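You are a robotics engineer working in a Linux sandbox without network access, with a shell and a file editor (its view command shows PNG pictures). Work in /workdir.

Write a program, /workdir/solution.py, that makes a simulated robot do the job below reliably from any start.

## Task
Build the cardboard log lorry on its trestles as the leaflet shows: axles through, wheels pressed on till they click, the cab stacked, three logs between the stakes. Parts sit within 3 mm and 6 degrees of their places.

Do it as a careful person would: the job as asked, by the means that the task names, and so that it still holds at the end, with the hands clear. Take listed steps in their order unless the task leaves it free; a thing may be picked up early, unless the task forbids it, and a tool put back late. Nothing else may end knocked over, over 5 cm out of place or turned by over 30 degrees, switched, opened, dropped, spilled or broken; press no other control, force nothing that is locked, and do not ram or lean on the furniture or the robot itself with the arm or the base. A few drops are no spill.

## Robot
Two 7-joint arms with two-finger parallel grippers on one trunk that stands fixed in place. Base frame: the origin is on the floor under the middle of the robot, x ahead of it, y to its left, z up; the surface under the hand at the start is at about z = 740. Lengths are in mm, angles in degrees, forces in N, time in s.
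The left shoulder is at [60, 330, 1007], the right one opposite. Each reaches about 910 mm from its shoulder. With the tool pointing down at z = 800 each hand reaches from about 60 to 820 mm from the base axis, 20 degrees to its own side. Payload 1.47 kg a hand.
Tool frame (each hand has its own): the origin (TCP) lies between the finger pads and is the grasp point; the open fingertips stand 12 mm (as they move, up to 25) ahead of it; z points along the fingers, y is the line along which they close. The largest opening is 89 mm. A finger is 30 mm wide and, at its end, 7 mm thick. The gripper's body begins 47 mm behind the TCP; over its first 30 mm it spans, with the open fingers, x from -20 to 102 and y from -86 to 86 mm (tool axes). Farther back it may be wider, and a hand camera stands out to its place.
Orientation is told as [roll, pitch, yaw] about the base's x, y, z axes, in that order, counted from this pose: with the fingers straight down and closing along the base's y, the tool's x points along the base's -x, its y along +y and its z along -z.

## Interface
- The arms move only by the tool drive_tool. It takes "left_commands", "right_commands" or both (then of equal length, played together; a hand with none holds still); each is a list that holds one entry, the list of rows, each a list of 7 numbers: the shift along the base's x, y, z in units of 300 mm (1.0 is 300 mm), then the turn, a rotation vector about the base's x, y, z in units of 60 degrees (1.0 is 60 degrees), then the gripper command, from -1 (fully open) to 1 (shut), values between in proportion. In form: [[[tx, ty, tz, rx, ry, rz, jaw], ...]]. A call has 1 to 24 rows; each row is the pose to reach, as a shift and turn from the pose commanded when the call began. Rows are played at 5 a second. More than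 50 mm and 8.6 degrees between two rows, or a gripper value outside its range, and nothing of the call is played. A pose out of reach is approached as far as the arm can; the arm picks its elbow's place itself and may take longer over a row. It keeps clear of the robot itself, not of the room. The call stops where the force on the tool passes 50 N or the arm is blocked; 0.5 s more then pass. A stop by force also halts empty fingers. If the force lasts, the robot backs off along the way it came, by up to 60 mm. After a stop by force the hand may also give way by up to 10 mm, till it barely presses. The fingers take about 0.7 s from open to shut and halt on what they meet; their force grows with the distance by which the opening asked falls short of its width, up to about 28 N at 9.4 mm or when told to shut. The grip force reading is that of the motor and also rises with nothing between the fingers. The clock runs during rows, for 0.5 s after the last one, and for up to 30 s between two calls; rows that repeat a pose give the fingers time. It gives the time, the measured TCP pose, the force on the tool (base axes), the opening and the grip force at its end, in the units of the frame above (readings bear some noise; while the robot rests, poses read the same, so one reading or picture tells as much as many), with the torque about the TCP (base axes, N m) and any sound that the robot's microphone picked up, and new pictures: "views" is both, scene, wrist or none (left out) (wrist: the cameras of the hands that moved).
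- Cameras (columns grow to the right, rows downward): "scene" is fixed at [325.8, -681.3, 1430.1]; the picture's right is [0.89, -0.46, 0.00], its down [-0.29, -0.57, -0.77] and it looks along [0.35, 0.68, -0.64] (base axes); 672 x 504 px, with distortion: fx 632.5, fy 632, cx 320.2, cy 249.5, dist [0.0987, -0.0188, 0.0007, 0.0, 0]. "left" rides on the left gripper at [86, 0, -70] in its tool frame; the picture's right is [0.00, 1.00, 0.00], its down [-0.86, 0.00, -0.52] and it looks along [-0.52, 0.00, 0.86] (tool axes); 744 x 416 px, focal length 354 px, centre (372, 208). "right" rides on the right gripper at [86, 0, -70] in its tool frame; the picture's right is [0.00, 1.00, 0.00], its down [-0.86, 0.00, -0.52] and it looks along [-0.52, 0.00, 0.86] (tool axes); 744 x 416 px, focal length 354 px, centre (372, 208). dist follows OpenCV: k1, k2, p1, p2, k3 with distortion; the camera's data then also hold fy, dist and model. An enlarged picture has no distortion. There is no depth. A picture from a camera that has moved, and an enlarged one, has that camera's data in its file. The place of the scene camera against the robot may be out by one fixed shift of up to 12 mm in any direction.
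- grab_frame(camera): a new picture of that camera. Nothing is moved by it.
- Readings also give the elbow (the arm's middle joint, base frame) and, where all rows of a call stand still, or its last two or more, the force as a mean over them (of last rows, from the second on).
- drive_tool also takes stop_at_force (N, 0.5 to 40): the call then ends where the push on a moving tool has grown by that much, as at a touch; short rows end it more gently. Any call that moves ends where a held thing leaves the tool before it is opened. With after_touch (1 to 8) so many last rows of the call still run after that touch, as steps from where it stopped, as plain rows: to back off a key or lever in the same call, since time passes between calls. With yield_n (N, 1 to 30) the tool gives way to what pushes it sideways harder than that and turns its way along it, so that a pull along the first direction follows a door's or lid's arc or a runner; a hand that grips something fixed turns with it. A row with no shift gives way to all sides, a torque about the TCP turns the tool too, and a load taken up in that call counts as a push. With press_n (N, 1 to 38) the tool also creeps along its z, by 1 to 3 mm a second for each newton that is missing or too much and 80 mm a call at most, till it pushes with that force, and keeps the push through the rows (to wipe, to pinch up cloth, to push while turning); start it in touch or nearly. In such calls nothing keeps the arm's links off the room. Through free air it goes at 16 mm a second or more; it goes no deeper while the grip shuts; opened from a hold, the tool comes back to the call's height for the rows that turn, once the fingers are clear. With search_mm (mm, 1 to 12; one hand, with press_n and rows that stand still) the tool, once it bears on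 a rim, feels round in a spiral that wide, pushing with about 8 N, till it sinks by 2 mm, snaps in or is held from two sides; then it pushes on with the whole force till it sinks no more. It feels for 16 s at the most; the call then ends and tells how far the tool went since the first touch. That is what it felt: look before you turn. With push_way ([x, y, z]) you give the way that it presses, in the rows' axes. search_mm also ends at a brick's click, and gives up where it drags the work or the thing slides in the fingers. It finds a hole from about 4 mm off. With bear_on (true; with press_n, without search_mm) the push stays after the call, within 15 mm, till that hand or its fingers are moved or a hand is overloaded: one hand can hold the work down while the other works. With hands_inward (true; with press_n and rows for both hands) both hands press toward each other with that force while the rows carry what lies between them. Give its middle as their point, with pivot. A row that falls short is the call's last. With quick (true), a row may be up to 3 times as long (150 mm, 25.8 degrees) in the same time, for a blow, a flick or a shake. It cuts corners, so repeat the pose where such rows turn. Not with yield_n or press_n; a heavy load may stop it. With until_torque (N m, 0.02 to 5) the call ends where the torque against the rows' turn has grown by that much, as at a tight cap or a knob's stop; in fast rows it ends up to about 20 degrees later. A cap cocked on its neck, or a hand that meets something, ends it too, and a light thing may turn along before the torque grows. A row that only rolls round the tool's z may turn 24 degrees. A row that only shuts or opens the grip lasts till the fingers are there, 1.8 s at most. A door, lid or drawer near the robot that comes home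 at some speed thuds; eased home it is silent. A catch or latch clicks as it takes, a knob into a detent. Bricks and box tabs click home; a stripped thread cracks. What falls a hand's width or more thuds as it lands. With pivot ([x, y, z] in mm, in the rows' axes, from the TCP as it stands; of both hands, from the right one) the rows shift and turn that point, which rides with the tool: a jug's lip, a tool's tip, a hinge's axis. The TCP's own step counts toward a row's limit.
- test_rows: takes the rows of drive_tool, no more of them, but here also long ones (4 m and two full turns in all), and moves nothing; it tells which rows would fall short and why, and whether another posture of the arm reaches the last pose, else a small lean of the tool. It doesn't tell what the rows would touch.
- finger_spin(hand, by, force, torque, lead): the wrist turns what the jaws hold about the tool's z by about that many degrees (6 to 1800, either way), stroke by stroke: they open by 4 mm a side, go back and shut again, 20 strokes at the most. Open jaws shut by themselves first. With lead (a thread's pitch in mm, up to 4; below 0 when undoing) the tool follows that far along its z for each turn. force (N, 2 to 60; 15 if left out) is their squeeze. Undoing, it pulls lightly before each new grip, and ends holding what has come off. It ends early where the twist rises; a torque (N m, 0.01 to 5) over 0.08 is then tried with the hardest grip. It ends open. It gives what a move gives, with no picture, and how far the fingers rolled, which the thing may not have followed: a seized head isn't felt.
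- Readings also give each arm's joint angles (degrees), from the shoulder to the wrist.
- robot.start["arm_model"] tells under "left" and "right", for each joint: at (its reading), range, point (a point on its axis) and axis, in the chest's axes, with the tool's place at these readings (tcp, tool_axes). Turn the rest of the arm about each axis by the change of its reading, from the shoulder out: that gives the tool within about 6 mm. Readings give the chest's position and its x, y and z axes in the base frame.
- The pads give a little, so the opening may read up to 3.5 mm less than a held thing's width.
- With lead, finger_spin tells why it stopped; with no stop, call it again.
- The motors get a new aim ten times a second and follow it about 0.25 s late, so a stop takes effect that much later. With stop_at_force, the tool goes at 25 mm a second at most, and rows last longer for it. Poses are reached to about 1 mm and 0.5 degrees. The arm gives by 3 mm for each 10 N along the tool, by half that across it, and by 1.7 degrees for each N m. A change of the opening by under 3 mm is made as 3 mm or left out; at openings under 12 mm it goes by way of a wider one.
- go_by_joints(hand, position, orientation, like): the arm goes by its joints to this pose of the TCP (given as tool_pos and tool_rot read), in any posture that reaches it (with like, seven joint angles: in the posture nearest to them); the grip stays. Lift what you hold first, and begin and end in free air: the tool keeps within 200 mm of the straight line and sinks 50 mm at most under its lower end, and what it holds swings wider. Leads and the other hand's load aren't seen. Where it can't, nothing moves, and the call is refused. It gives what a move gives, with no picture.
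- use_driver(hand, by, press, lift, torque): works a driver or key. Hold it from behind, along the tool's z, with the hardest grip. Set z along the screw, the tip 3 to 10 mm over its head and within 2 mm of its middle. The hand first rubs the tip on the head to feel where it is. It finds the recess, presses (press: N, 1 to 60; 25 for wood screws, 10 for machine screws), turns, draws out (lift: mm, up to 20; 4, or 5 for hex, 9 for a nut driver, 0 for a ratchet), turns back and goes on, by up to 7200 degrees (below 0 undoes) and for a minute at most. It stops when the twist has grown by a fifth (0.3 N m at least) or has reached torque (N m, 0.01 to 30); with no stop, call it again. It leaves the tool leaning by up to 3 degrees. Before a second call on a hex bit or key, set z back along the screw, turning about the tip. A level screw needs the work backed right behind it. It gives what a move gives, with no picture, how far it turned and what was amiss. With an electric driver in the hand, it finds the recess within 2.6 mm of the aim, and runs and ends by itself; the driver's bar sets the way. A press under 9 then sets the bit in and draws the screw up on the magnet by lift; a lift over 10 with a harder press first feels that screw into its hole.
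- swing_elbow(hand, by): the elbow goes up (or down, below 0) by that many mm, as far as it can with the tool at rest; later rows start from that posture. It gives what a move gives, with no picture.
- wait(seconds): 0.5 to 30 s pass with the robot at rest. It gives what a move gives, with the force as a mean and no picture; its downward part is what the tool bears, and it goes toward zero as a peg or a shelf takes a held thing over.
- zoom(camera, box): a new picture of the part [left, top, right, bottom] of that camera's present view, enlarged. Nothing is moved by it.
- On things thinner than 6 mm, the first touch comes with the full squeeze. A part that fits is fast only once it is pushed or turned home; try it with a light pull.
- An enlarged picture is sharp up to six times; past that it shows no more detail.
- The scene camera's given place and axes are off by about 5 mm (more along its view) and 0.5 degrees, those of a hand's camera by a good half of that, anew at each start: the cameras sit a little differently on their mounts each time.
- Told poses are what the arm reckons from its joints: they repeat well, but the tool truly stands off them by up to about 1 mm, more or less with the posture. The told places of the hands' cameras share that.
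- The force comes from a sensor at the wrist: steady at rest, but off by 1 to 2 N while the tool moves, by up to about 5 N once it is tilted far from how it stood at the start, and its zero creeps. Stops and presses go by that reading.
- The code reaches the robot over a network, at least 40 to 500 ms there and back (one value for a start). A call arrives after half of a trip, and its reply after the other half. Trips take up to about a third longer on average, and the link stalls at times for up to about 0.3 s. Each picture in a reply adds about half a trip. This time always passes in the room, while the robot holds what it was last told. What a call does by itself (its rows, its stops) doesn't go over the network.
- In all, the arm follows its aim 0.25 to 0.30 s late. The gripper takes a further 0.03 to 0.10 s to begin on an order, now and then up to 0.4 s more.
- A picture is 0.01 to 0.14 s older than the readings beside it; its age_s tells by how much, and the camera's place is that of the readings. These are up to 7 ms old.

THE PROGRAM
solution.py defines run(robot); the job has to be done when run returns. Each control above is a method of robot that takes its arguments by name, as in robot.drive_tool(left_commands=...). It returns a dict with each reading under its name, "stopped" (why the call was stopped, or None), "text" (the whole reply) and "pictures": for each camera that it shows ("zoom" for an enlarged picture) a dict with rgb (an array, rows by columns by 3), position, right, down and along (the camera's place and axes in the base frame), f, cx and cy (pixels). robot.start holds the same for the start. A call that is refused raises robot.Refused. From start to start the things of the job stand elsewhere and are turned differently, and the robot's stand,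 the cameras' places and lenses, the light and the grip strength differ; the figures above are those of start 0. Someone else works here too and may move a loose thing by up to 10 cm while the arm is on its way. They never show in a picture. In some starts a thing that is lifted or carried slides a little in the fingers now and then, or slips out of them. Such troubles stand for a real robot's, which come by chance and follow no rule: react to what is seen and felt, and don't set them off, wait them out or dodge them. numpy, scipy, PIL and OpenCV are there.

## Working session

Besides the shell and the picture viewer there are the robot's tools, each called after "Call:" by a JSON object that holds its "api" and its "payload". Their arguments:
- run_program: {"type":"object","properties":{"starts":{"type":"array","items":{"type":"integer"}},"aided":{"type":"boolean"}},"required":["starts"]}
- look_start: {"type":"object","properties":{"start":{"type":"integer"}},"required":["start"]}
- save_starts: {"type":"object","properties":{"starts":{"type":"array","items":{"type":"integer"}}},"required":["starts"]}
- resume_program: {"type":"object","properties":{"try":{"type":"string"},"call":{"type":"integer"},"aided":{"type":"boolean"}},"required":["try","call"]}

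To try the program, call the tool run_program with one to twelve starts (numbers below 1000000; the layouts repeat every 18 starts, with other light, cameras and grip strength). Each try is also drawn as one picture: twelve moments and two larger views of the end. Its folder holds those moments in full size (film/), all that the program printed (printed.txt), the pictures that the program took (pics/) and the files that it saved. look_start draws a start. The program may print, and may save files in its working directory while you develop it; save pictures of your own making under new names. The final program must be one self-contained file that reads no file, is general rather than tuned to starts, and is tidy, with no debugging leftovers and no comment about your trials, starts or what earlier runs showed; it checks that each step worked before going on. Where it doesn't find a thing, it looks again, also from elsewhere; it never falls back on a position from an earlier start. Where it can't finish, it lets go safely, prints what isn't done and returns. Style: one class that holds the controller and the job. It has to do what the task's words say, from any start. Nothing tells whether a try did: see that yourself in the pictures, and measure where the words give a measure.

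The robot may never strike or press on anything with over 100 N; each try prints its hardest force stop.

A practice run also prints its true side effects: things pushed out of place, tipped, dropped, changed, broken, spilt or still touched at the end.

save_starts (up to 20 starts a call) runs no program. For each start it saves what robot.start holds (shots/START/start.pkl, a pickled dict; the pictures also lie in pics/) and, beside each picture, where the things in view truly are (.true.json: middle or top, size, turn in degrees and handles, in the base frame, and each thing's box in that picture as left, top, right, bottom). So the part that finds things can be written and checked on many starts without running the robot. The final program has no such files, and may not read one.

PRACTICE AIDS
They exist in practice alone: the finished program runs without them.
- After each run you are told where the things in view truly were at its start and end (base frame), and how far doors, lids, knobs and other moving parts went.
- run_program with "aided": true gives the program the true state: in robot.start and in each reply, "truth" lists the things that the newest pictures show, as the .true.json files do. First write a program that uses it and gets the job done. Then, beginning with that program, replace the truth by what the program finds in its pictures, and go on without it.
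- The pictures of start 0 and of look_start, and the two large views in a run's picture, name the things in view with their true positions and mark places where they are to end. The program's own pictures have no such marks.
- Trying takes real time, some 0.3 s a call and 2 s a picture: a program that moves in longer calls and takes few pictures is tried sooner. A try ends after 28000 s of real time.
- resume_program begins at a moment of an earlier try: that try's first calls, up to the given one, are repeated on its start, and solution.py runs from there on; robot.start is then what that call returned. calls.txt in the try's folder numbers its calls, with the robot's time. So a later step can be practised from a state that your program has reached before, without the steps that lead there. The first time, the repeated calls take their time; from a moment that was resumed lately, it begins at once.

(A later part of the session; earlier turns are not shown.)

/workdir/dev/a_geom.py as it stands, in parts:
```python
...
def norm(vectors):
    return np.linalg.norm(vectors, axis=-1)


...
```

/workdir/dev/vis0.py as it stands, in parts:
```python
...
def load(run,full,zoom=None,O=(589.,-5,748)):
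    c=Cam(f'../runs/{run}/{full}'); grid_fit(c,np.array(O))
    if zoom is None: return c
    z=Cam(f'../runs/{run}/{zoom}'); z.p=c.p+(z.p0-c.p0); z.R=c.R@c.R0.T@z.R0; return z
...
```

Call:
{"api": "run_program", "payload": {"starts": [82,83,84,85,86,87,88,89,90,91,92,93]}}

```text
start 82: the program ran to its end; ended at 684 s after 461 calls; force stops 0; side effects: none; picture: runs/056_start82/film.png
truly, at the start (base frame, mm): wheel axle middle [609.0, 247.0, 770.0], turned -92.0 degrees; wheel axle middle [684.0, 247.0, 770.0], turned -92.0 degrees; bonnet middle [664.0, -180.0, 759.0], turned -144.0 degrees; window block middle [583.0, -183.0, 758.0], turned -99.0 degrees; cab roof middle [519.0, -225.0, 760.0], turned -90.0 degrees; stake middle [537.0, -80.0, 773.0], turned -90.0 degrees; stake middle [537.0, -124.0, 773.0], turned -90.0 degrees; stake middle [493.0, -80.0, 773.0], turned -90.0 degrees; stake middle [493.0, -124.0, 773.0], turned -90.0 degrees; log middle [517.0, 345.0, 761.0], turned -90.0 degrees; log middle [517.0, 280.0, 761.0], turned -90.0 degrees; log middle [517.0, 215.0, 761.0], turned -90.0 degrees; wheel middle [609.0, -114.0, 770.0], turned 122.0 degrees; wheel middle [684.0, -114.0, 770.0], turned 122.0 degrees; lorry chassis middle [614.0, 45.0, 803.0], turned -90.0 degrees; lorry board middle [589.0, 45.0, 763.0], turned -90.0 degrees
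truly, at the end (base frame, mm): wheel axle middle [676.0, 44.0, 771.0], turned -1.0 degrees; wheel axle middle [552.0, 45.0, 771.0], turned 179.0 degrees; bonnet middle [550.0, 46.0, 804.0], turned -91.0 degrees; window block middle [562.0, 46.0, 825.0], turned -91.0 degrees; cab roof middle [562.0, 46.0, 839.0], turned -91.0 degrees; stake middle [618.0, 69.0, 807.0], turned -81.0 degrees; stake middle [686.0, 68.0, 807.0], turned -79.0 degrees; stake middle [617.0, 20.0, 807.0], turned -91.0 degrees; stake middle [685.0, 19.0, 807.0], turned -86.0 degrees; log middle [652.0, 44.0, 819.0], turned -91.0 degrees; log middle [652.0, 55.0, 802.0], turned -91.0 degrees; log middle [651.0, 33.0, 802.0], turned -91.0 degrees; wheel middle [551.0, 6.0, 771.0], turned 179.0 degrees; wheel middle [675.0, 5.0, 771.0], turned -1.0 degrees; lorry chassis middle [614.0, 45.0, 803.0], turned -91.0 degrees; lorry board middle [589.0, 45.0, 763.0], turned -90.0 degrees
The lorry is built.

start 83: the program ran to its end; ended at 875 s after 483 calls; force stops 0; side effects: none; picture: runs/056_start83/film.png
truly, at the start (base frame, mm): wheel axle middle [559.0, 197.0, 770.0], turned -93.0 degrees; wheel axle middle [634.0, 197.0, 770.0], turned -93.0 degrees; bonnet middle [638.0, -238.0, 759.0], turned -52.0 degrees; window block middle [539.0, -275.0, 758.0], turned -90.0 degrees; cab roof middle [469.0, -275.0, 760.0], turned -90.0 degrees; stake middle [487.0, -130.0, 773.0], turned -90.0 degrees; stake middle [487.0, -174.0, 773.0], turned -90.0 degrees; stake middle [443.0, -130.0, 773.0], turned -90.0 degrees; stake middle [443.0, -174.0, 773.0], turned -90.0 degrees; log middle [467.0, 295.0, 761.0], turned -90.0 degrees; log middle [467.0, 230.0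, 761.0], turned -90.0 degrees; log middle [467.0, 165.0, 761.0], turned -90.0 degrees; wheel middle [559.0, -164.0, 770.0], turned 134.0 degrees; wheel middle [634.0, -164.0, 770.0], turned 134.0 degrees; lorry chassis middle [564.0, -5.0, 803.0], turned -90.0 degrees; lorry board middle [539.0, -5.0, 763.0], turned -90.0 degrees
truly, at the end (base frame, mm): wheel axle middle [626.0, -5.0, 771.0], turned 0.0 degrees; wheel axle middle [502.0, -5.0, 771.0], turned 180.0 degrees; bonnet middle [500.0, -4.0, 804.0], turned -90.0 degrees; window block middle [512.0, -4.0, 825.0], turned -90.0 degrees; cab roof middle [511.0, -5.0, 839.0], turned -91.0 degrees; stake middle [568.0, 20.0, 807.0], turned -82.0 degrees; stake middle [636.0, 20.0, 807.0], turned -86.0 degrees; stake middle [568.0, -29.0, 807.0], turned -90.0 degrees; stake middle [635.0, -29.0, 807.0], turned -83.0 degrees; log middle [602.0, -5.0, 819.0], turned -90.0 degrees; log middle [602.0, 7.0, 803.0], turned -90.0 degrees; log middle [603.0, -16.0, 802.0], turned -90.0 degrees; wheel middle [501.0, -44.0, 771.0], turned 0.0 degrees; wheel middle [625.0, -45.0, 771.0], turned 0.0 degrees; lorry chassis middle [564.0, -5.0, 803.0], turned -90.0 degrees; lorry board middle [539.0, -5.0, 763.0], turned -90.0 degrees
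The lorry is built.

start 84: the program ran to its end; ended at 641 s after 461 calls; force stops 0; side effects: none; picture: runs/056_start84/film.png
truly, at the start (base frame, mm): wheel axle middle [659.0, 247.0, 770.0], turned -93.0 degrees; wheel axle middle [734.0, 247.0, 770.0], turned -93.0 degrees; bonnet middle [745.0, -212.0, 759.0], turned 69.0 degrees; window block middle [640.0, -169.0, 758.0], turned -44.0 degrees; cab roof middle [569.0, -225.0, 760.0], turned -90.0 degrees; stake middle [587.0, -80.0, 773.0], turned -90.0 degrees; stake middle [587.0, -124.0, 773.0], turned -90.0 degrees; stake middle [543.0, -80.0, 773.0], turned -90.0 degrees; stake middle [543.0, -124.0, 773.0], turned -90.0 degrees; log middle [567.0, 345.0, 761.0], turned -90.0 degrees; log middle [567.0, 280.0, 761.0], turned -90.0 degrees; log middle [567.0, 215.0, 761.0], turned -90.0 degrees; wheel middle [659.0, -114.0, 770.0], turned 138.0 degrees; wheel middle [734.0, -114.0, 770.0], turned 138.0 degrees; lorry chassis middle [664.0, 45.0, 803.0], turned -90.0 degrees; lorry board middle [639.0, 45.0, 763.0], turned -90.0 degrees
truly, at the end (base frame, mm): wheel axle middle [726.0, 46.0, 771.0], turned 1.0 degrees; wheel axle middle [602.0, 44.0, 771.0], turned -179.0 degrees; bonnet middle [601.0, 44.0, 804.0], turned -90.0 degrees; window block middle [613.0, 45.0, 825.0], turned -89.0 degrees; cab roof middle [612.0, 45.0, 839.0], turned -89.0 degrees; stake middle [668.0, 70.0, 807.0], turned -77.0 degrees; stake middle [669.0, 20.0, 807.0], turned -81.0 degrees; stake middle [736.0, 71.0, 807.0], turned 10.0 degrees; stake middle [737.0, 21.0, 807.0], turned -89.0 degrees; log middle [703.0, 46.0, 818.0], turned -89.0 degrees; log middle [703.0,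 57.0, 802.0], turned -89.0 degrees; log middle [703.0, 34.0, 802.0], turned -89.0 degrees; wheel middle [727.0, 7.0, 771.0], turned 1.0 degrees; lorry chassis middle [664.0, 45.0, 803.0], turned -89.0 degrees; lorry board middle [639.0, 45.0, 763.0], turned -90.0 degrees
The lorry is built.

start 85: the program ran to its end; ended at 701 s after 468 calls; force stops 0; side effects: none; picture: runs/056_start85/film.png
truly, at the start (base frame, mm): wheel axle middle [609.0, 197.0, 770.0], turned -95.0 degrees; wheel axle middle [684.0, 197.0, 770.0], turned -95.0 degrees; bonnet middle [719.0, -244.0, 759.0], turned -106.0 degrees; window block middle [709.0, -103.0, 758.0], turned -68.0 degrees; cab roof middle [519.0, -275.0, 760.0], turned -90.0 degrees; stake middle [537.0, -130.0, 773.0], turned -90.0 degrees; stake middle [537.0, -174.0, 773.0], turned -90.0 degrees; stake middle [493.0, -130.0, 773.0], turned -90.0 degrees; stake middle [493.0, -174.0, 773.0], turned -90.0 degrees; log middle [517.0, 295.0, 761.0], turned -90.0 degrees; log middle [517.0, 230.0, 761.0], turned -90.0 degrees; log middle [517.0, 165.0, 761.0], turned -90.0 degrees; wheel middle [609.0, -164.0, 770.0], turned 161.0 degrees; wheel middle [684.0, -164.0, 770.0], turned 161.0 degrees; lorry chassis middle [614.0, -5.0, 803.0], turned -90.0 degrees; lorry board middle [589.0, -5.0, 763.0], turned -90.0 degrees
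truly, at the end (base frame, mm): wheel axle middle [676.0, -6.0, 771.0], turned -1.0 degrees; wheel axle middle [552.0, -4.0, 771.0], turned 179.0 degrees; bonnet middle [550.0, -4.0, 804.0], turned -90.0 degrees; window block middle [562.0, -4.0, 825.0], turned -91.0 degrees; cab roof middle [562.0, -4.0, 839.0], turned -91.0 degrees; stake middle [618.0, 18.0, 807.0], turned -83.0 degrees; stake middle [687.0, 18.0, 807.0], turned -80.0 degrees; stake middle [618.0, -30.0, 807.0], turned -91.0 degrees; stake middle [686.0, -30.0, 807.0], turned -79.0 degrees; log middle [652.0, -7.0, 820.0], turned -91.0 degrees; log middle [652.0, 3.0, 802.0], turned -91.0 degrees; log middle [652.0, -17.0, 802.0], turned -91.0 degrees; wheel middle [552.0, -43.0, 771.0], turned 179.0 degrees; wheel middle [676.0, -46.0, 771.0], turned -1.0 degrees; lorry chassis middle [614.0, -5.0, 803.0], turned -91.0 degrees; lorry board middle [589.0, -5.0, 763.0], turned -90.0 degrees
The lorry is built.

start 86: the program ran to its end; ended at 681 s after 499 calls; force stops 0; side effects: none; picture: runs/056_start86/film.png
truly, at the start (base frame, mm): wheel axle middle [659.0, 247.0, 770.0], turned -92.0 degrees; wheel axle middle [734.0, 247.0, 770.0], turned -92.0 degrees; bonnet middle [776.0, -224.0, 759.0], turned 99.0 degrees; window block middle [535.0, -297.0, 758.0], turned -114.0 degrees; cab roof middle [569.0, -225.0, 760.0], turned -90.0 degrees; stake middle [587.0, -80.0, 773.0], turned -90.0 degrees; stake middle [587.0, -124.0, 773.0], turned -90.0 degrees; stake middle [543.0, -80.0, 773.0], turned -90.0 degrees; stake middle [543.0, -124.0, 773.0], turned -90.0 degrees; log middle [567.0, 345.0, 761.0], turned -90.0 degrees; log middle [567.0, 280.0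, 761.0], turned -90.0 degrees; log middle [567.0, 215.0, 761.0], turned -90.0 degrees; wheel middle [659.0, -114.0, 770.0], turned 124.0 degrees; wheel middle [734.0, -114.0, 770.0], turned 124.0 degrees; lorry chassis middle [664.0, 45.0, 803.0], turned -90.0 degrees; lorry board middle [639.0, 45.0, 763.0], turned -90.0 degrees
truly, at the end (base frame, mm): wheel axle middle [726.0, 46.0, 771.0], turned 1.0 degrees; wheel axle middle [602.0, 45.0, 771.0], turned -180.0 degrees; bonnet middle [600.0, 45.0, 804.0], turned -89.0 degrees; window block middle [612.0, 45.0, 825.0], turned -90.0 degrees; cab roof middle [611.0, 45.0, 839.0], turned -89.0 degrees; stake middle [667.0, 69.0, 807.0], turned -79.0 degrees; stake middle [668.0, 20.0, 807.0], turned -68.0 degrees; stake middle [736.0, 70.0, 807.0], turned -106.0 degrees; stake middle [736.0, 21.0, 807.0], turned -82.0 degrees; log middle [701.0, 44.0, 819.0], turned 91.0 degrees; log middle [702.0, 54.0, 802.0], turned -89.0 degrees; log middle [702.0, 34.0, 803.0], turned -90.0 degrees; wheel middle [726.0, 7.0, 771.0], turned -179.0 degrees; lorry chassis middle [664.0, 45.0, 803.0], turned -89.0 degrees; lorry board middle [639.0, 45.0, 763.0], turned -90.0 degrees
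The lorry is built.

start 87: the program ran to its end; ended at 606 s after 451 calls; force stops 0; side effects: none; picture: runs/056_start87/film.png
truly, at the start (base frame, mm): wheel axle middle [659.0, 247.0, 770.0], turned -90.0 degrees; wheel axle middle [734.0, 247.0, 770.0], turned -90.0 degrees; bonnet middle [707.0, -223.0, 759.0], turned 142.0 degrees; window block middle [482.0, -27.0, 756.0], turned -14.0 degrees; cab roof middle [569.0, -225.0, 760.0], turned -90.0 degrees; stake middle [587.0, -80.0, 773.0], turned -90.0 degrees; stake middle [587.0, -124.0, 773.0], turned -90.0 degrees; stake middle [543.0, -80.0, 773.0], turned -90.0 degrees; stake middle [543.0, -124.0, 773.0], turned -90.0 degrees; log middle [567.0, 345.0, 761.0], turned -90.0 degrees; log middle [567.0, 280.0, 761.0], turned -90.0 degrees; log middle [567.0, 215.0, 761.0], turned -90.0 degrees; wheel middle [659.0, -114.0, 770.0], turned 71.0 degrees; wheel middle [734.0, -114.0, 770.0], turned 71.0 degrees; lorry chassis middle [664.0, 45.0, 803.0], turned -90.0 degrees; lorry board middle [639.0, 45.0, 763.0], turned -90.0 degrees
truly, at the end (base frame, mm): wheel axle middle [726.0, 43.0, 771.0], turned -1.0 degrees; wheel axle middle [602.0, 45.0, 771.0], turned 179.0 degrees; bonnet middle [600.0, 46.0, 804.0], turned -91.0 degrees; window block middle [612.0, 46.0, 825.0], turned -91.0 degrees; cab roof middle [612.0, 45.0, 839.0], turned -91.0 degrees; stake middle [668.0, 68.0, 807.0], turned -79.0 degrees; stake middle [668.0, 19.0, 807.0], turned -64.0 degrees; stake middle [736.0, 67.0, 807.0], turned -110.0 degrees; stake middle [736.0, 19.0, 807.0], turned -83.0 degrees; log middle [703.0, 43.0, 819.0], turned -90.0 degrees; log middle [702.0,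 54.0, 803.0], turned -90.0 degrees; log middle [702.0, 32.0, 803.0], turned -90.0 degrees; wheel middle [602.0, 6.0, 771.0], turned 179.0 degrees; wheel middle [726.0, 4.0, 771.0], turned 179.0 degrees; lorry chassis middle [664.0, 45.0, 803.0], turned -91.0 degrees; lorry board middle [639.0, 45.0, 763.0], turned -90.0 degrees
The lorry is built.

start 88: the program ran to its end; ended at 665 s after 481 calls; force stops 0; side effects: none; picture: runs/056_start88/film.png
truly, at the start (base frame, mm): wheel axle middle [559.0, 97.0, 770.0], turned -91.0 degrees; wheel axle middle [634.0, 97.0, 770.0], turned -91.0 degrees; bonnet middle [696.0, -367.0, 758.0], turned 124.0 degrees; window block middle [397.0, -356.0, 758.0], turned 6.0 degrees; cab roof middle [469.0, -375.0, 760.0], turned -90.0 degrees; stake middle [487.0, -230.0, 773.0], turned -90.0 degrees; stake middle [487.0, -274.0, 773.0], turned -90.0 degrees; stake middle [443.0, -230.0, 773.0], turned -90.0 degrees; stake middle [443.0, -274.0, 773.0], turned -90.0 degrees; log middle [467.0, 195.0, 761.0], turned -90.0 degrees; log middle [467.0, 130.0, 761.0], turned -90.0 degrees; log middle [467.0, 65.0, 761.0], turned -90.0 degrees; wheel middle [559.0, -264.0, 770.0], turned 110.0 degrees; wheel middle [634.0, -264.0, 770.0], turned 110.0 degrees; lorry chassis middle [564.0, -105.0, 803.0], turned -90.0 degrees; lorry board middle [539.0, -105.0, 763.0], turned -90.0 degrees
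truly, at the end (base frame, mm): wheel axle middle [626.0, -104.0, 771.0], turned 0.0 degrees; wheel axle middle [502.0, -105.0, 771.0], turned -180.0 degrees; bonnet middle [500.0, -105.0, 804.0], turned -89.0 degrees; window block middle [512.0, -105.0, 825.0], turned 91.0 degrees; cab roof middle [511.0, -105.0, 839.0], turned -90.0 degrees; stake middle [567.0, -81.0, 807.0], turned -85.0 degrees; stake middle [568.0, -130.0, 807.0], turned -83.0 degrees; stake middle [635.0, -81.0, 807.0], turned -81.0 degrees; stake middle [636.0, -129.0, 807.0], turned -75.0 degrees; log middle [602.0, -106.0, 819.0], turned -90.0 degrees; log middle [601.0, -96.0, 802.0], turned -90.0 degrees; log middle [602.0, -116.0, 802.0], turned -90.0 degrees; wheel middle [502.0, -145.0, 771.0], turned 0.0 degrees; wheel middle [626.0, -143.0, 771.0], turned 0.0 degrees; lorry chassis middle [564.0, -105.0, 803.0], turned -90.0 degrees; lorry board middle [539.0, -105.0, 763.0], turned -90.0 degrees
The lorry is built.

start 89: the program ran to its end; ended at 614 s after 445 calls; force stops 0; side effects: none; picture: runs/056_start89/film.png
truly, at the start (base frame, mm): wheel axle middle [609.0, 147.0, 770.0], turned -90.0 degrees; wheel axle middle [684.0, 147.0, 770.0], turned -90.0 degrees; bonnet middle [650.0, -276.0, 759.0], turned -5.0 degrees; window block middle [452.0, -365.0, 758.0], turned -179.0 degrees; cab roof middle [519.0, -325.0, 760.0], turned -90.0 degrees; stake middle [537.0, -180.0, 773.0], turned -90.0 degrees; stake middle [537.0, -224.0, 773.0], turned -90.0 degrees; stake middle [493.0, -180.0, 773.0], turned -90.0 degrees; stake middle [493.0, -224.0, 773.0], turned -90.0 degrees; log middle [517.0, 245.0, 761.0], turned -90.0 degrees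; log middle [517.0, 180.0, 761.0], turned -90.0 degrees; log middle [517.0, 115.0, 761.0], turned -90.0 degrees; wheel middle [609.0, -214.0, 770.0], turned 61.0 degrees; wheel middle [684.0, -214.0, 770.0], turned 61.0 degrees; lorry chassis middle [614.0, -55.0, 803.0], turned -90.0 degrees; lorry board middle [589.0, -55.0, 763.0], turned -90.0 degrees
truly, at the end (base frame, mm): wheel axle middle [676.0, -55.0, 771.0], turned 0.0 degrees; wheel axle middle [552.0, -56.0, 771.0], turned 0.0 degrees; bonnet middle [550.0, -55.0, 804.0], turned -90.0 degrees; window block middle [562.0, -55.0, 825.0], turned -90.0 degrees; cab roof middle [562.0, -55.0, 839.0], turned -90.0 degrees; stake middle [618.0, -31.0, 807.0], turned -89.0 degrees; stake middle [618.0, -80.0, 807.0], turned -90.0 degrees; stake middle [686.0, -31.0, 807.0], turned -81.0 degrees; stake middle [686.0, -80.0, 807.0], turned -85.0 degrees; log middle [652.0, -56.0, 819.0], turned -90.0 degrees; log middle [652.0, -44.0, 803.0], turned -90.0 degrees; log middle [653.0, -67.0, 802.0], turned -90.0 degrees; wheel middle [676.0, -95.0, 771.0], turned 0.0 degrees; lorry chassis middle [614.0, -55.0, 803.0], turned -90.0 degrees; lorry board middle [589.0, -55.0, 763.0], turned -90.0 degrees
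The lorry is built.

start 90: the program ran to its end; ended at 631 s after 479 calls; force stops 0; side effects: none; picture: runs/056_start90/film.png
truly, at the start (base frame, mm): wheel axle middle [609.0, 197.0, 770.0], turned -94.0 degrees; wheel axle middle [684.0, 197.0, 770.0], turned -94.0 degrees; bonnet middle [706.0, -105.0, 759.0], turned 8.0 degrees; window block middle [656.0, -265.0, 758.0], turned 147.0 degrees; cab roof middle [519.0, -275.0, 760.0], turned -90.0 degrees; stake middle [537.0, -130.0, 773.0], turned -90.0 degrees; stake middle [537.0, -174.0, 773.0], turned -90.0 degrees; stake middle [493.0, -130.0, 773.0], turned -90.0 degrees; stake middle [493.0, -174.0, 773.0], turned -90.0 degrees; log middle [517.0, 295.0, 761.0], turned -90.0 degrees; log middle [517.0, 230.0, 761.0], turned -90.0 degrees; log middle [517.0, 165.0, 761.0], turned -90.0 degrees; wheel middle [609.0, -164.0, 770.0], turned 160.0 degrees; wheel middle [684.0, -164.0, 770.0], turned 160.0 degrees; lorry chassis middle [614.0, -5.0, 803.0], turned -90.0 degrees; lorry board middle [589.0, -5.0, 763.0], turned -90.0 degrees
truly, at the end (base frame, mm): wheel axle middle [677.0, -4.0, 771.0], turned -179.0 degrees; wheel axle middle [552.0, -6.0, 771.0], turned -179.0 degrees; bonnet middle [550.0, -5.0, 804.0], turned -89.0 degrees; window block middle [562.0, -5.0, 825.0], turned -90.0 degrees; cab roof middle [563.0, -5.0, 839.0], turned -90.0 degrees; stake middle [618.0, 19.0, 807.0], turned -80.0 degrees; stake middle [619.0, -30.0, 807.0], turned -80.0 degrees; stake middle [686.0, 20.0, 807.0], turned -89.0 degrees; stake middle [687.0, -29.0, 807.0], turned -74.0 degrees; log middle [653.0, -5.0, 819.0], turned -89.0 degrees; log middle [652.0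, 5.0, 803.0], turned -89.0 degrees; log middle [653.0, -16.0, 802.0], turned -89.0 degrees; wheel middle [553.0, -45.0, 771.0], turned 1.0 degrees; wheel middle [677.0, -44.0, 771.0], turned -179.0 degrees; lorry chassis middle [614.0, -5.0, 803.0], turned -89.0 degrees; lorry board middle [589.0, -5.0, 763.0], turned -90.0 degrees
The lorry is built.

start 91: the program ran to its end; ended at 665 s after 481 calls; force stops 0; side effects: none; picture: runs/056_start91/film.png
truly, at the start (base frame, mm): wheel axle middle [509.0, 147.0, 770.0], turned -94.0 degrees; wheel axle middle [584.0, 147.0, 770.0], turned -94.0 degrees; bonnet middle [625.0, -147.0, 759.0], turned 154.0 degrees; window block middle [575.0, -321.0, 758.0], turned 89.0 degrees; cab roof middle [419.0, -325.0, 760.0], turned -90.0 degrees; stake middle [437.0, -180.0, 773.0], turned -90.0 degrees; stake middle [437.0, -224.0, 773.0], turned -90.0 degrees; stake middle [393.0, -180.0, 773.0], turned -90.0 degrees; stake middle [393.0, -224.0, 773.0], turned -90.0 degrees; log middle [417.0, 245.0, 761.0], turned -90.0 degrees; log middle [417.0, 180.0, 761.0], turned -90.0 degrees; log middle [417.0, 115.0, 761.0], turned -90.0 degrees; wheel middle [509.0, -214.0, 770.0], turned 164.0 degrees; wheel middle [584.0, -214.0, 770.0], turned 164.0 degrees; lorry chassis middle [514.0, -55.0, 803.0], turned -90.0 degrees; lorry board middle [489.0, -55.0, 763.0], turned -90.0 degrees
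truly, at the end (base frame, mm): wheel axle middle [576.0, -56.0, 771.0], turned 0.0 degrees; wheel axle middle [452.0, -55.0, 771.0], turned 180.0 degrees; bonnet middle [450.0, -55.0, 804.0], turned -90.0 degrees; window block middle [462.0, -55.0, 825.0], turned 90.0 degrees; cab roof middle [461.0, -55.0, 839.0], turned -91.0 degrees; stake middle [518.0, -32.0, 807.0], turned -82.0 degrees; stake middle [586.0, -32.0, 807.0], turned -77.0 degrees; stake middle [517.0, -80.0, 807.0], turned -75.0 degrees; stake middle [585.0, -81.0, 807.0], turned -79.0 degrees; log middle [551.0, -57.0, 820.0], turned -90.0 degrees; log middle [551.0, -47.0, 802.0], turned -90.0 degrees; log middle [552.0, -67.0, 802.0], turned -90.0 degrees; wheel middle [575.0, -96.0, 771.0], turned 0.0 degrees; lorry chassis middle [514.0, -55.0, 803.0], turned -90.0 degrees; lorry board middle [489.0, -55.0, 763.0], turned -90.0 degrees
The lorry is built.

start 92: the program ran to its end; ended at 681 s after 472 calls; force stops 0; side effects: none; picture: runs/056_start92/film.png
truly, at the start (base frame, mm): wheel axle middle [559.0, 197.0, 770.0], turned -90.0 degrees; wheel axle middle [634.0, 197.0, 770.0], turned -90.0 degrees; bonnet middle [591.0, -90.0, 759.0], turned -68.0 degrees; window block middle [383.0, -213.0, 756.0], turned -94.0 degrees; cab roof middle [469.0, -275.0, 760.0], turned -90.0 degrees; stake middle [487.0, -130.0, 773.0], turned -90.0 degrees; stake middle [487.0, -174.0, 773.0], turned -90.0 degrees; stake middle [443.0, -130.0, 773.0], turned -90.0 degrees; stake middle [443.0, -174.0, 773.0], turned -90.0 degrees; log middle [467.0, 295.0, 761.0], turned -90.0 degrees; log middle [467.0, 230.0, 761.0], turned -90.0 degrees; log middle [467.0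, 165.0, 761.0], turned -90.0 degrees; wheel middle [559.0, -164.0, 770.0], turned 44.0 degrees; wheel middle [634.0, -164.0, 770.0], turned 44.0 degrees; lorry chassis middle [564.0, -5.0, 803.0], turned -90.0 degrees; lorry board middle [539.0, -5.0, 763.0], turned -90.0 degrees
truly, at the end (base frame, mm): wheel axle middle [626.0, -5.0, 771.0], turned 0.0 degrees; wheel axle middle [502.0, -5.0, 771.0], turned 0.0 degrees; bonnet middle [500.0, -4.0, 804.0], turned -90.0 degrees; window block middle [512.0, -5.0, 825.0], turned -90.0 degrees; cab roof middle [512.0, -4.0, 839.0], turned -90.0 degrees; stake middle [568.0, 20.0, 807.0], turned -83.0 degrees; stake middle [568.0, -30.0, 807.0], turned -85.0 degrees; stake middle [636.0, 20.0, 807.0], turned -94.0 degrees; stake middle [636.0, -30.0, 807.0], turned -81.0 degrees; log middle [602.0, -5.0, 818.0], turned -90.0 degrees; log middle [603.0, 7.0, 803.0], turned -90.0 degrees; log middle [602.0, -17.0, 802.0], turned -90.0 degrees; wheel middle [502.0, -44.0, 771.0], turned 0.0 degrees; wheel middle [626.0, -44.0, 771.0], turned 180.0 degrees; lorry chassis middle [564.0, -5.0, 803.0], turned -90.0 degrees; lorry board middle [539.0, -5.0, 763.0], turned -90.0 degrees
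The lorry is built.

start 93: the program ran to its end; ended at 743 s after 473 calls; force stops 0; side effects: none; picture: runs/056_start93/film.png
truly, at the start (base frame, mm): wheel axle middle [509.0, 147.0, 770.0], turned -93.0 degrees; wheel axle middle [584.0, 147.0, 770.0], turned -93.0 degrees; bonnet middle [552.0, -144.0, 759.0], turned 59.0 degrees; window block middle [610.0, -270.0, 758.0], turned 113.0 degrees; cab roof middle [419.0, -325.0, 760.0], turned -90.0 degrees; stake middle [437.0, -180.0, 773.0], turned -90.0 degrees; stake middle [437.0, -224.0, 773.0], turned -90.0 degrees; stake middle [393.0, -180.0, 773.0], turned -90.0 degrees; stake middle [393.0, -224.0, 773.0], turned -90.0 degrees; log middle [417.0, 245.0, 761.0], turned -90.0 degrees; log middle [417.0, 180.0, 761.0], turned -90.0 degrees; log middle [417.0, 115.0, 761.0], turned -90.0 degrees; wheel middle [509.0, -214.0, 770.0], turned 158.0 degrees; wheel middle [584.0, -214.0, 770.0], turned 158.0 degrees; lorry chassis middle [514.0, -55.0, 803.0], turned -90.0 degrees; lorry board middle [489.0, -55.0, 763.0], turned -90.0 degrees
truly, at the end (base frame, mm): wheel axle middle [576.0, -54.0, 771.0], turned -180.0 degrees; wheel axle middle [452.0, -55.0, 771.0], turned 0.0 degrees; bonnet middle [450.0, -55.0, 804.0], turned -90.0 degrees; window block middle [461.0, -55.0, 825.0], turned 90.0 degrees; cab roof middle [461.0, -55.0, 839.0], turned -90.0 degrees; stake middle [517.0, -31.0, 807.0], turned -83.0 degrees; stake middle [585.0, -30.0, 807.0], turned -77.0 degrees; stake middle [518.0, -78.0, 807.0], turned -90.0 degrees; stake middle [585.0, -78.0, 807.0], turned -80.0 degrees; log middle [551.0, -54.0, 819.0], turned -90.0 degrees; log middle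 [552.0, -43.0, 802.0], turned -90.0 degrees; log middle [552.0, -65.0, 802.0], turned -90.0 degrees; wheel middle [576.0, -94.0, 771.0], turned -180.0 degrees; lorry chassis middle [513.0, -55.0, 803.0], turned -90.0 degrees; lorry board middle [489.0, -55.0, 763.0], turned -90.0 degrees
The lorry is built.
```

```bash
cd /workdir && cmp solution.py dev/bak55/solution_final.py && echo same; ls runs/056_start84 runs/056_start84/film; ls runs/056_start84/pics | tail -8; head -c 600 runs/056_start84/calls.txt; for d in runs/056_*; do echo -n "$(basename $d): "; grep -aic "thud" $d/calls.txt; done | tr '\n' ' '
```

```text
same
runs/056_start84:
calls.txt
film
film.png
pics
printed.txt
solution.py

runs/056_start84/film:
00_0s.png
01_31s.png
02_82s.png
03_107s.png
04_134s.png
05_167s.png
06_224s.png
07_279s.png
08_353s.png
09_440s.png
10_545s.png
11_641s.png
494_zoom.json
494_zoom.png
495_zoom.json
495_zoom.png
499_left.json
499_left.png
502_left.json
502_left.png
1 3.3 s drive_tool
2 4.9 s go_by_joints
3 6.7 s drive_tool
4 6.8 s grab_frame
5 9.5 s drive_tool
6 9.6 s grab_frame
7 13.4 s drive_tool
8 13.6 s grab_frame
9 17.5 s drive_tool
10 17.6 s grab_frame
11 23.7 s drive_tool
12 25.4 s go_by_joints
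13 28.0 s drive_tool
14 28.1 s grab_frame
15 30.9 s drive_tool
16 31.1 s grab_frame
17 35.0 s drive_tool
18 35.1 s grab_frame
19 38.9 s drive_tool
20 39.0 s grab_frame
21 70.8 s drive_tool
22 70.9 s grab_frame
23 71.3 s zoom
24 72.7 s drive_tool
25 74.3 s drive_tool
26 76.0 s drive_tool
27 77.6 s drive_tool
28 80.1 s drive_tool
29 82.2 s drive_tool
30 83.6 056_start82: 0 056_start83: 0 056_start84: 0 056_start85: 0 056_start86: 0 056_start87: 0 056_start88: 0 056_start89: 0 056_start90: 0 056_start91: 0 056_start92: 0 056_start93: 0 
```

```bash
cd /workdir/dev && cat > endm.py <<'EOF'
import sys, glob, json, numpy as np, cv2
ims=[]
for d in sorted(glob.glob(f'../runs/{sys.argv[1]}_*')):
    f = sorted(glob.glob(d+'/pics/*_left.png'))
    best=None
    for p in f[-4:]:
        j = json.load(open(p[:-4]+'.json')); j = j.get('camera', j)
        k = j['position'][1]
        if best is None or k < best[0]: best=(k,p)
    im = cv2.imread(best[1]); im = cv2.resize(im, (496,277), interpolation=cv2.INTER_AREA)
    cv2.putText(im, d.split('start')[1], (5,22), 0, .8, (0,255,255), 2); ims.append(im)
cv2.imwrite('m.jpg', np.vstack([np.hstack(ims[k:k+3]) for k in range(0,12,3)]), [cv2.IMWRITE_JPEG_QUALITY, 88])
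EOF
python endm.py 056; python - <<'EOF'
import numpy as np
# true end middles (from the tool's reply): chassis, turn, then parts
E = {
82:((614,45),-91,dict(axle=[(676,44,771),(552,45,771)],bonnet=[(550,46,804)],window=[(562,46,825)],roof=[(562,46,839)],stake=[(618,69,807),(686,68,807),(617,20,807),(685,19,807)],log=[(652,44,819),(652,55,802),(651,33,802)],wheel=[(551,6,771),(675,5,771)])),
83:((564,-5),-90,dict(axle=[(626,-5,771),(502,-5,771)],bonnet=[(500,-4,804)],window=[(512,-4,825)],roof=[(511,-5,839)],stake=[(568,20,807),(636,20,807),(568,-29,807),(635,-29,807)],log=[(602,-5,819),(602,7,803),(603,-16,802)],wheel=[(501,-44,771),(625,-45,771)])),
84:((664,45),-89,dict(axle=[(726,46,771),(602,44,771)],bonnet=[(601,44,804)],window=[(613,45,825)],roof=[(612,45,839)],stake=[(668,70,807),(669,20,807),(736,71,807),(737,21,807)],log=[(703,46,818),(703,57,802),(703,34,802)],wheel=[(727,7,771)])),
85:((614,-5),-91,dict(axle=[(676,-6,771),(552,-4,771)],bonnet=[(550,-4,804)],window=[(562,-4,825)],roof=[(562,-4,839)],stake=[(618,18,807),(687,18,807),(618,-30,807),(686,-30,807)],log=[(652,-7,820),(652,3,802),(652,-17,802)],wheel=[(552,-43,771),(676,-46,771)])),
86:((664,45),-89,dict(axle=[(726,46,771),(602,45,771)],bonnet=[(600,45,804)],window=[(612,45,825)],roof=[(611,45,839)],stake=[(667,69,807),(668,20,807),(736,70,807),(736,21,807)],log=[(701,44,819),(702,54,802),(702,34,803)],wheel=[(726,7,771)])),
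87:((664,45),-91,dict(axle=[(726,43,771),(602,45,771)],bonnet=[(600,46,804)],window=[(612,46,825)],roof=[(612,45,839)],stake=[(668,68,807),(668,19,807),(736,67,807),(736,19,807)],log=[(703,43,819),(702,54,803),(702,32,803)],wheel=[(602,6,771),(726,4,771)])),
88:((564,-105),-90,dict(axle=[(626,-104,771),(502,-105,771)],bonnet=[(500,-105,804)],window=[(512,-105,825)],roof=[(511,-105,839)],stake=[(567,-81,807),(568,-130,807),(635,-81,807),(636,-129,807)],log=[(602,-106,819),(601,-96,802),(602,-116,802)],wheel=[(502,-145,771),(626,-143,771)])),
89:((614,-55),-90,dict(axle=[(676,-55,771),(552,-56,771)],bonnet=[(550,-55,804)],window=[(562,-55,825)],roof=[(562,-55,839)],stake=[(618,-31,807),(618,-80,807),(686,-31,807),(686,-80,807)],log=[(652,-56,819),(652,-44,803),(653,-67,802)],wheel=[(676,-95,771)])),
90:((614,-5),-89,dict(axle=[(677,-4,771),(552,-6,771)],bonnet=[(550,-5,804)],window=[(562,-5,825)],roof=[(563,-5,839)],stake=[(618,19,807),(619,-30,807),(686,20,807),(687,-29,807)],log=[(653,-5,819),(652,5,803),(653,-16,802)],wheel=[(553,-45,771),(677,-44,771)])),
91:((514,-55),-90,dict(axle=[(576,-56,771),(452,-55,771)],bonnet=[(450,-55,804)],window=[(462,-55,825)],roof=[(461,-55,839)],stake=[(518,-32,807),(586,-32,807),(517,-80,807),(585,-81,807)],log=[(551,-57,820),(551,-47,802),(552,-67,802)],wheel=[(575,-96,771)])),
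92:((564,-5),-90,dict(axle=[(626,-5,771),(502,-5,771)],bonnet=[(500,-4,804)],window=[(512,-5,825)],roof=[(512,-4,839)],stake=[(568,20,807),(568,-30,807),(636,20,807),(636,-30,807)],log=[(602,-5,818),(603,7,803),(602,-17,802)],wheel=[(502,-44,771),(626,-44,771)])),
93:((513,-55),-90,dict(axle=[(576,-54,771),(452,-55,771)],bonnet=[(450,-55,804)],window=[(461,-55,825)],roof=[(461,-55,839)],stake=[(517,-31,807),(585,-30,807),(518,-78,807),(585,-78,807)],log=[(551,-54,819),(552,-43,802),(552,-65,802)],wheel=[(576,-94,771)])),
}
N=dict(axle=[(62,0,771),(-62,0,771)],bonnet=[(-64,0,804)],window=[(-52,0,825)],roof=[(-52,0,839)],stake=[(x,y,807) for x in(4,72) for y in(24,-24)],log=[(38,0,820),(38,10.2,802.6),(38,-10.2,802.6)],wheel=[(62,-39.6,771),(-62,-39.6,771)])
for s,(c,t,P) in E.items():
    w=max((min(np.linalg.norm(np.array(p)-[*c,0]-n) for n in N[k]),k) for k in P for p in P[k])
    print(s,'worst %.1f mm %s'%w, end=' | ')
EOF
```

```text
82 worst 2.2 mm stake | 83 worst 1.8 mm log | 84 worst 2.4 mm log | 85 worst 2.3 mm log | 86 worst 1.7 mm log | 87 worst 2.8 mm log | 88 worst 1.7 mm log | 89 worst 2.1 mm log | 90 worst 1.4 mm log | 91 worst 2.5 mm log | 92 worst 2.1 mm log | 93 worst 2.1 mm log | 
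```

View /workdir/dev/m.jpg

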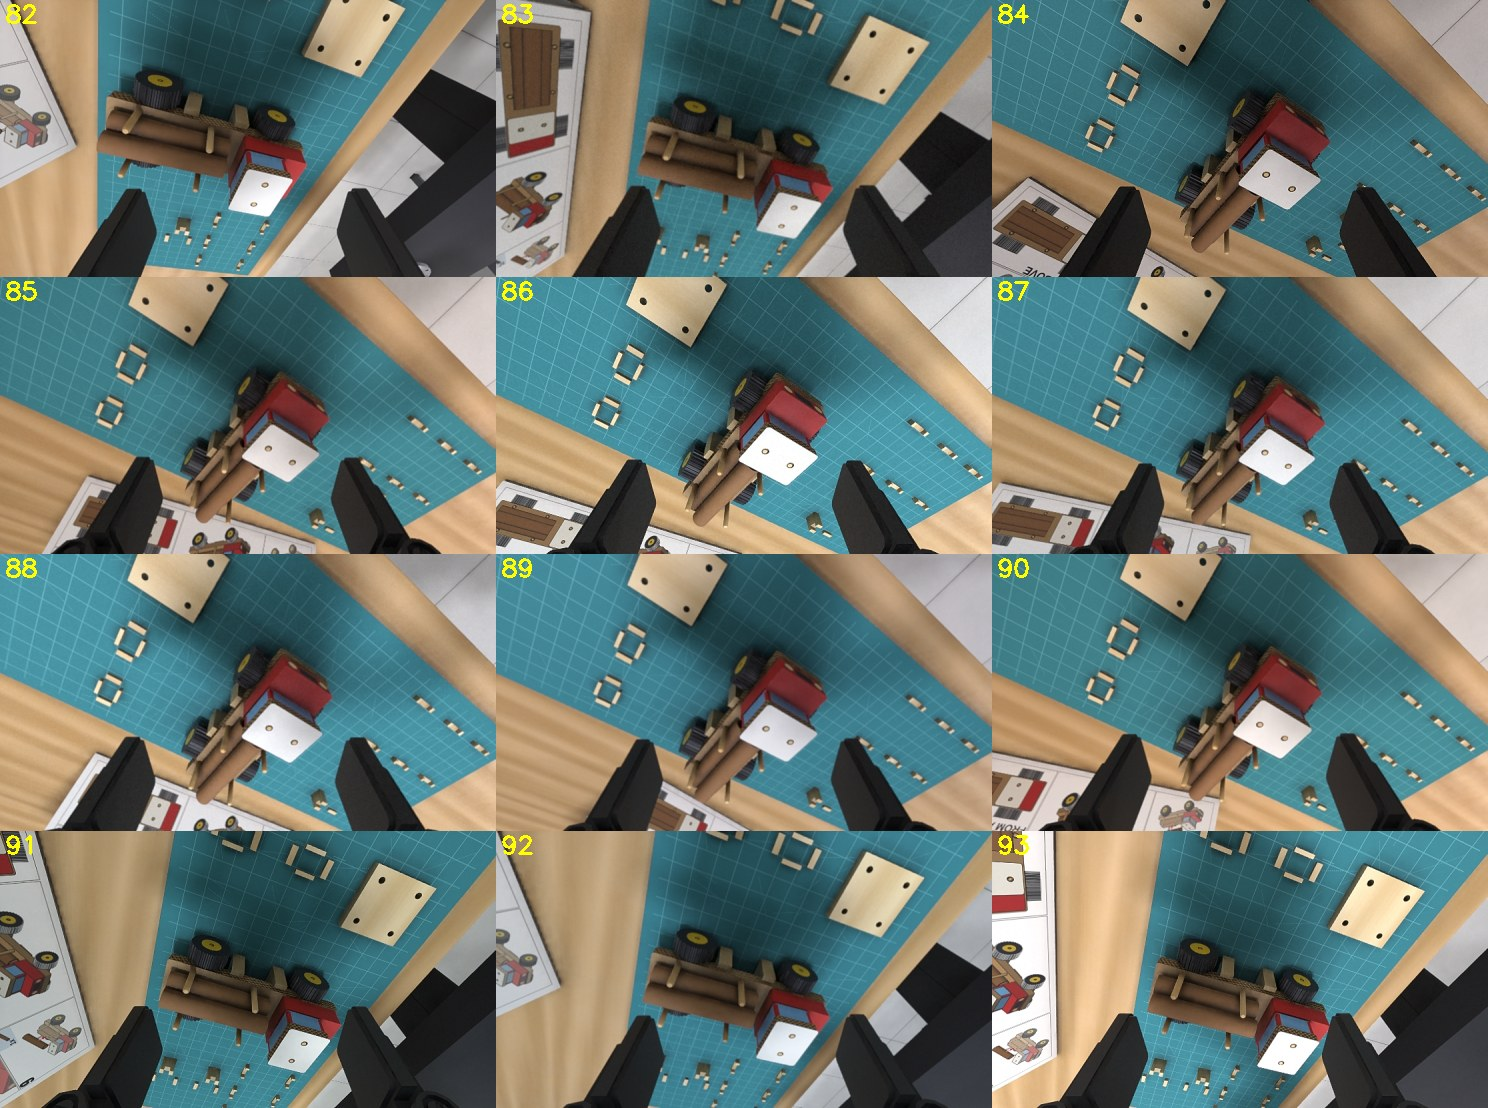

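```bash
cd /workdir && python - <<'EOF'
import glob,re
for d in sorted(glob.glob('runs/056_*')):
    L=[l.split() for l in open(d+'/calls.txt')]
    s=''.join({'drive_tool':'d','grab_frame':'g','zoom':'z','go_by_joints':'j'}.get(l[3],'?') for l in L)
    rounds=[(m.start()+1, float(L[m.start()][1]), m.group().count('g')) for m in re.finditer(r'(?:[dj]+g(?![gz])){2,}', s)]
    picks=len(re.findall(r'dgz?d', s)); 
    gaps=[(int(b[0]), round(float(b[1])-float(a[1]))) for a,b in zip(L,L[1:]) if float(b[1])-float(a[1])>20]
    print(d[-2:], 'rounds', rounds, 'picks', len(re.findall(r'dgzd', s)), 'gaps', gaps)
EOF
```

```text
82 rounds [(1, 3.5, 8), (449, 658.8, 4)] picks 15 gaps [(21, 32)]
83 rounds [(1, 3.5, 8), (470, 844.4, 4)] picks 15 gaps [(23, 33)]
84 rounds [(1, 3.3, 8), (453, 620.5, 2)] picks 15 gaps [(21, 32)]
85 rounds [(1, 3.4, 8), (460, 679.2, 2)] picks 15 gaps [(21, 32)]
86 rounds [(1, 3.3, 8), (181, 294.8, 3), (490, 663.1, 2)] picks 16 gaps [(22, 33)]
87 rounds [(1, 3.4, 8), (443, 585.3, 2)] picks 14 gaps [(22, 32)]
88 rounds [(1, 3.5, 8), (24, 72.4, 4), (472, 643.3, 2)] picks 15 gaps [(21, 32)]
89 rounds [(1, 3.4, 8), (437, 592.9, 2)] picks 15 gaps [(21, 32)]
90 rounds [(1, 3.5, 8), (470, 610.0, 2)] picks 15 gaps [(21, 32)]
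91 rounds [(1, 3.4, 8), (468, 639.7, 4)] picks 15 gaps [(21, 32)]
92 rounds [(1, 3.5, 8), (62, 130.9, 4), (460, 656.9, 4)] picks 15 gaps [(21, 32)]
93 rounds [(1, 3.3, 8), (462, 718.4, 4)] picks 16 gaps [(21, 32)]
```

```bash
cd /workdir && python - <<'EOF'
import glob,re,cv2,numpy as np
for st,a,b in ((86,168,196),(88,19,40),(92,52,78)):
    L=[l.split() for l in open(f'runs/056_start{st}/calls.txt')]
    print(st, ' '.join(f"{l[0]}{l[3][0]}" for l in L[a:b]))
    print('   ', [p.split('/')[-1][:-4] for p in sorted(glob.glob(f'runs/056_start{st}/pics/*.png')) if a-4<int(p.split('/')[-1][:3])<b+14])
L=[l.split() for l in open('runs/056_start83/calls.txt')]; M=[l.split() for l in open('runs/056_start82/calls.txt')]
for X in (L,M):
    dt=np.diff([float(l[1]) for l in X]); k=np.array([l[3] for l in X[1:]])
    print({n:(round(float(np.median(dt[k==n])),2), round(float(dt[k==n].sum()))) for n in set(k)})
EOF
```

```text
86 169d 170d 171d 172d 173d 174d 175d 176d 177d 178d 179g 180z 181d 182d 183d 184d 185d 186d 187d 188d 189d 190d 191d 192g 193d 194g 195d 196g
    ['165_zoom', '195_right', '197_zoom', '209_right']
88 20g 21d 22g 23z 24d 25d 26d 27d 28d 29d 30d 31d 32g 33d 34g 35d 36g 37d 38g 39d 40g
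    ['017_right', '020_right', '022_right', '025_right', '028_left', '029_zoom', '042_left', '045_left', '047_left', '050_left', '053_left']
92 53d 54d 55d 56d 57d 58g 59g 60z 61z 62d 63d 64g 65d 66g 67d 68g 69d 70g 71d 72g 73z 74d 75d 76d 77d 78d
    ['054_left', '055_right', '056_zoom', '072_left', '073_right', '074_zoom', '075_zoom', '079_left', '081_left', '083_left', '086_left', '088_left', '089_zoom']
{np.str_('go_by_joints'): (1.9, 9), np.str_('drive_tool'): (2.0, 730), np.str_('zoom'): (0.9, 69), np.str_('grab_frame'): (0.5, 63)}
{np.str_('go_by_joints'): (1.8, 5), np.str_('drive_tool'): (1.7, 615), np.str_('zoom'): (0.4, 32), np.str_('grab_frame'): (0.2, 27)}
```

```bash
cd /workdir && python - <<'EOF'
import glob,cv2,numpy as np
rows=[]
for st,a,b in ((86,195,222),(88,28,50),(92,74,88)):
    ps=[p for p in sorted(glob.glob(f'runs/056_start{st}/pics/*.png')) if a<=int(p.split('/')[-1][:3])<=b]
    print(st,[p.split('/')[-1][:-4] for p in ps])
    ims=[]
    for p in ps[:4]:
        im=cv2.resize(cv2.imread(p),(446,250),interpolation=cv2.INTER_AREA); cv2.putText(im,f"{st} {p.split('/')[-1][:-4]}",(5,20),0,.6,(0,255,255),2); ims.append(im)
    ims+= [np.zeros_like(ims[0])]*(4-len(ims)); rows.append(np.hstack(ims))
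cv2.imwrite('dev/m.jpg',np.vstack(rows),[cv2.IMWRITE_JPEG_QUALITY,88])
EOF
sed -n 179,196p runs/056_start86/calls.txt | tr '\n' ';'; echo; sed -n 22,33p runs/056_start88/calls.txt | tr '\n' ';'
```

```text
86 ['195_right', '197_zoom', '209_right', '210_zoom']
88 ['028_left', '029_zoom', '042_left', '045_left', '047_left', '050_left']
92 ['074_zoom', '075_zoom', '079_left', '081_left', '083_left', '086_left', '088_left']
179 293.0 s grab_frame;180 293.3 s zoom;181 294.8 s drive_tool;182 296.4 s drive_tool;183 298.0 s drive_tool;184 299.6 s drive_tool;185 302.3 s drive_tool;186 304.5 s drive_tool;187 305.5 s drive_tool;188 306.9 s drive_tool;189 307.8 s drive_tool;190 313.3 s drive_tool;191 314.9 s drive_tool;192 314.9 s grab_frame;193 317.9 s drive_tool;194 317.9 s grab_frame;195 323.0 s drive_tool;196 323.1 s grab_frame;
22 71.1 s grab_frame;23 71.5 s zoom;24 72.4 s drive_tool;25 74.1 s drive_tool;26 75.1 s drive_tool;27 76.8 s drive_tool;28 78.2 s drive_tool;29 79.3 s drive_tool;30 80.8 s drive_tool;31 86.4 s drive_tool;32 87.5 s go_by_joints;33 90.2 s drive_tool;
```

View /workdir/dev/m.jpg

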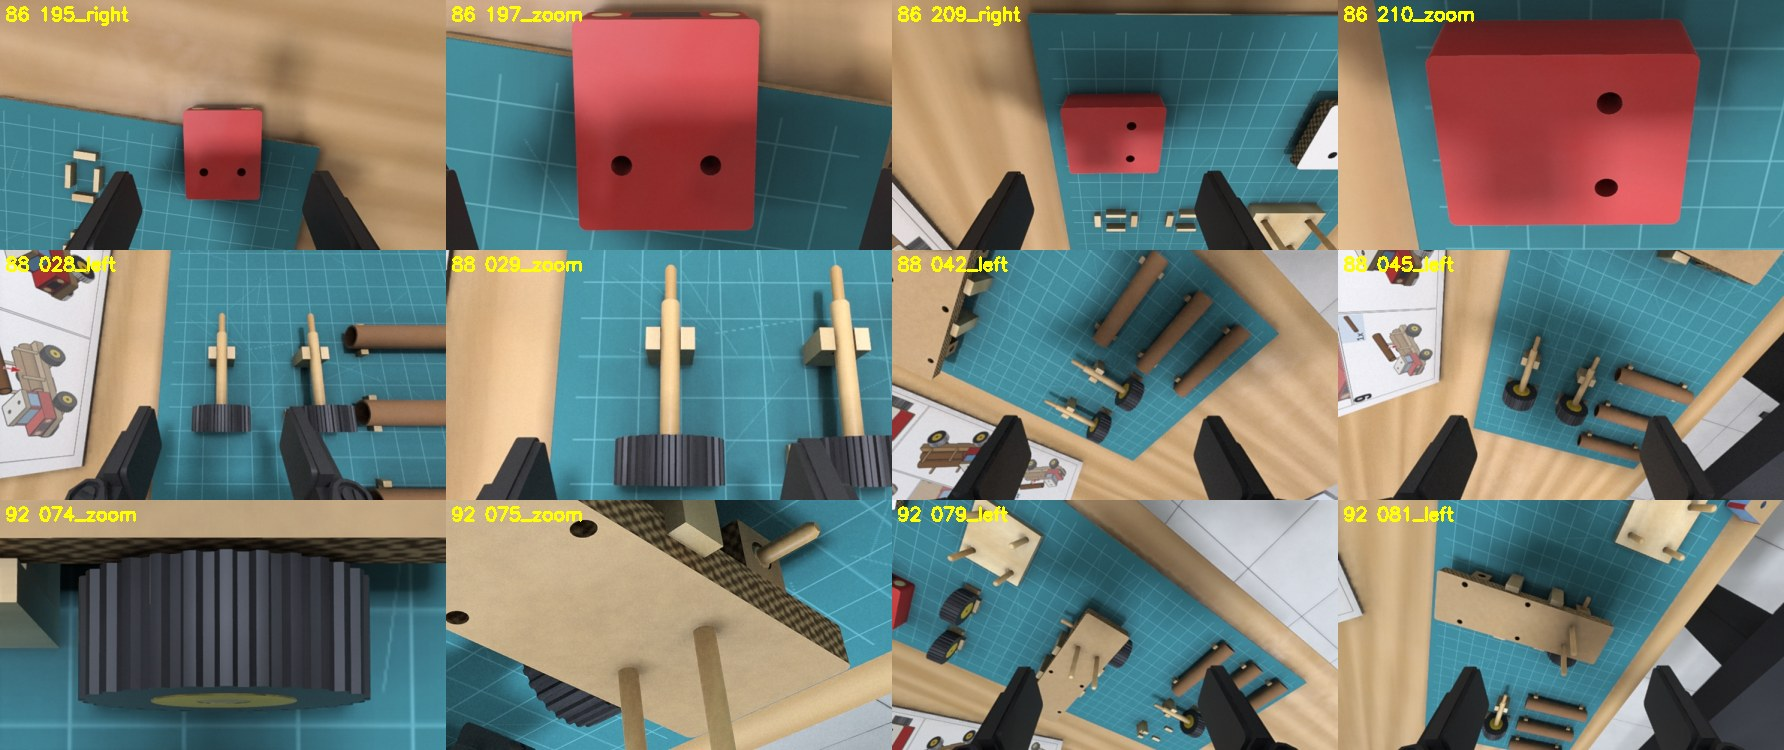

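```bash
cd /workdir && python - <<'EOF'
import glob,cv2,numpy as np
ps=[p for p in sorted(glob.glob(f'runs/056_start86/pics/*.png')) if 211<=int(p.split('/')[-1][:3])<=260]
print([p.split('/')[-1][:-4] for p in ps])
ims=[]
for p in ps[:6]:
    im=cv2.resize(cv2.imread(p),(496,277),interpolation=cv2.INTER_AREA); cv2.putText(im,f"{p.split('/')[-1][:-4]}",(5,20),0,.6,(0,255,255),2); ims.append(im)
cv2.imwrite('dev/m.jpg',np.vstack([np.hstack(ims[:3]),np.hstack(ims[3:6])]),[cv2.IMWRITE_JPEG_QUALITY,88])
EOF
sed -n 196,212p runs/056_start86/calls.txt | tr '\n' ';'
```

```text
['223_right', '225_right', '227_right', '229_right', '230_zoom', '239_left', '240_right', '241_zoom', '242_zoom', '251_left', '252_right', '253_zoom', '254_zoom', '256_right', '257_zoom']
196 323.1 s grab_frame;197 326.9 s drive_tool;198 327.0 s grab_frame;199 327.3 s zoom;200 328.1 s drive_tool;201 329.8 s drive_tool;202 331.4 s drive_tool;203 333.0 s drive_tool;204 338.7 s drive_tool;205 339.9 s drive_tool;206 343.3 s drive_tool;207 343.4 s grab_frame;208 343.8 s grab_frame;209 344.1 s zoom;210 344.2 s zoom;211 345.7 s drive_tool;212 346.5 s drive_tool;
```

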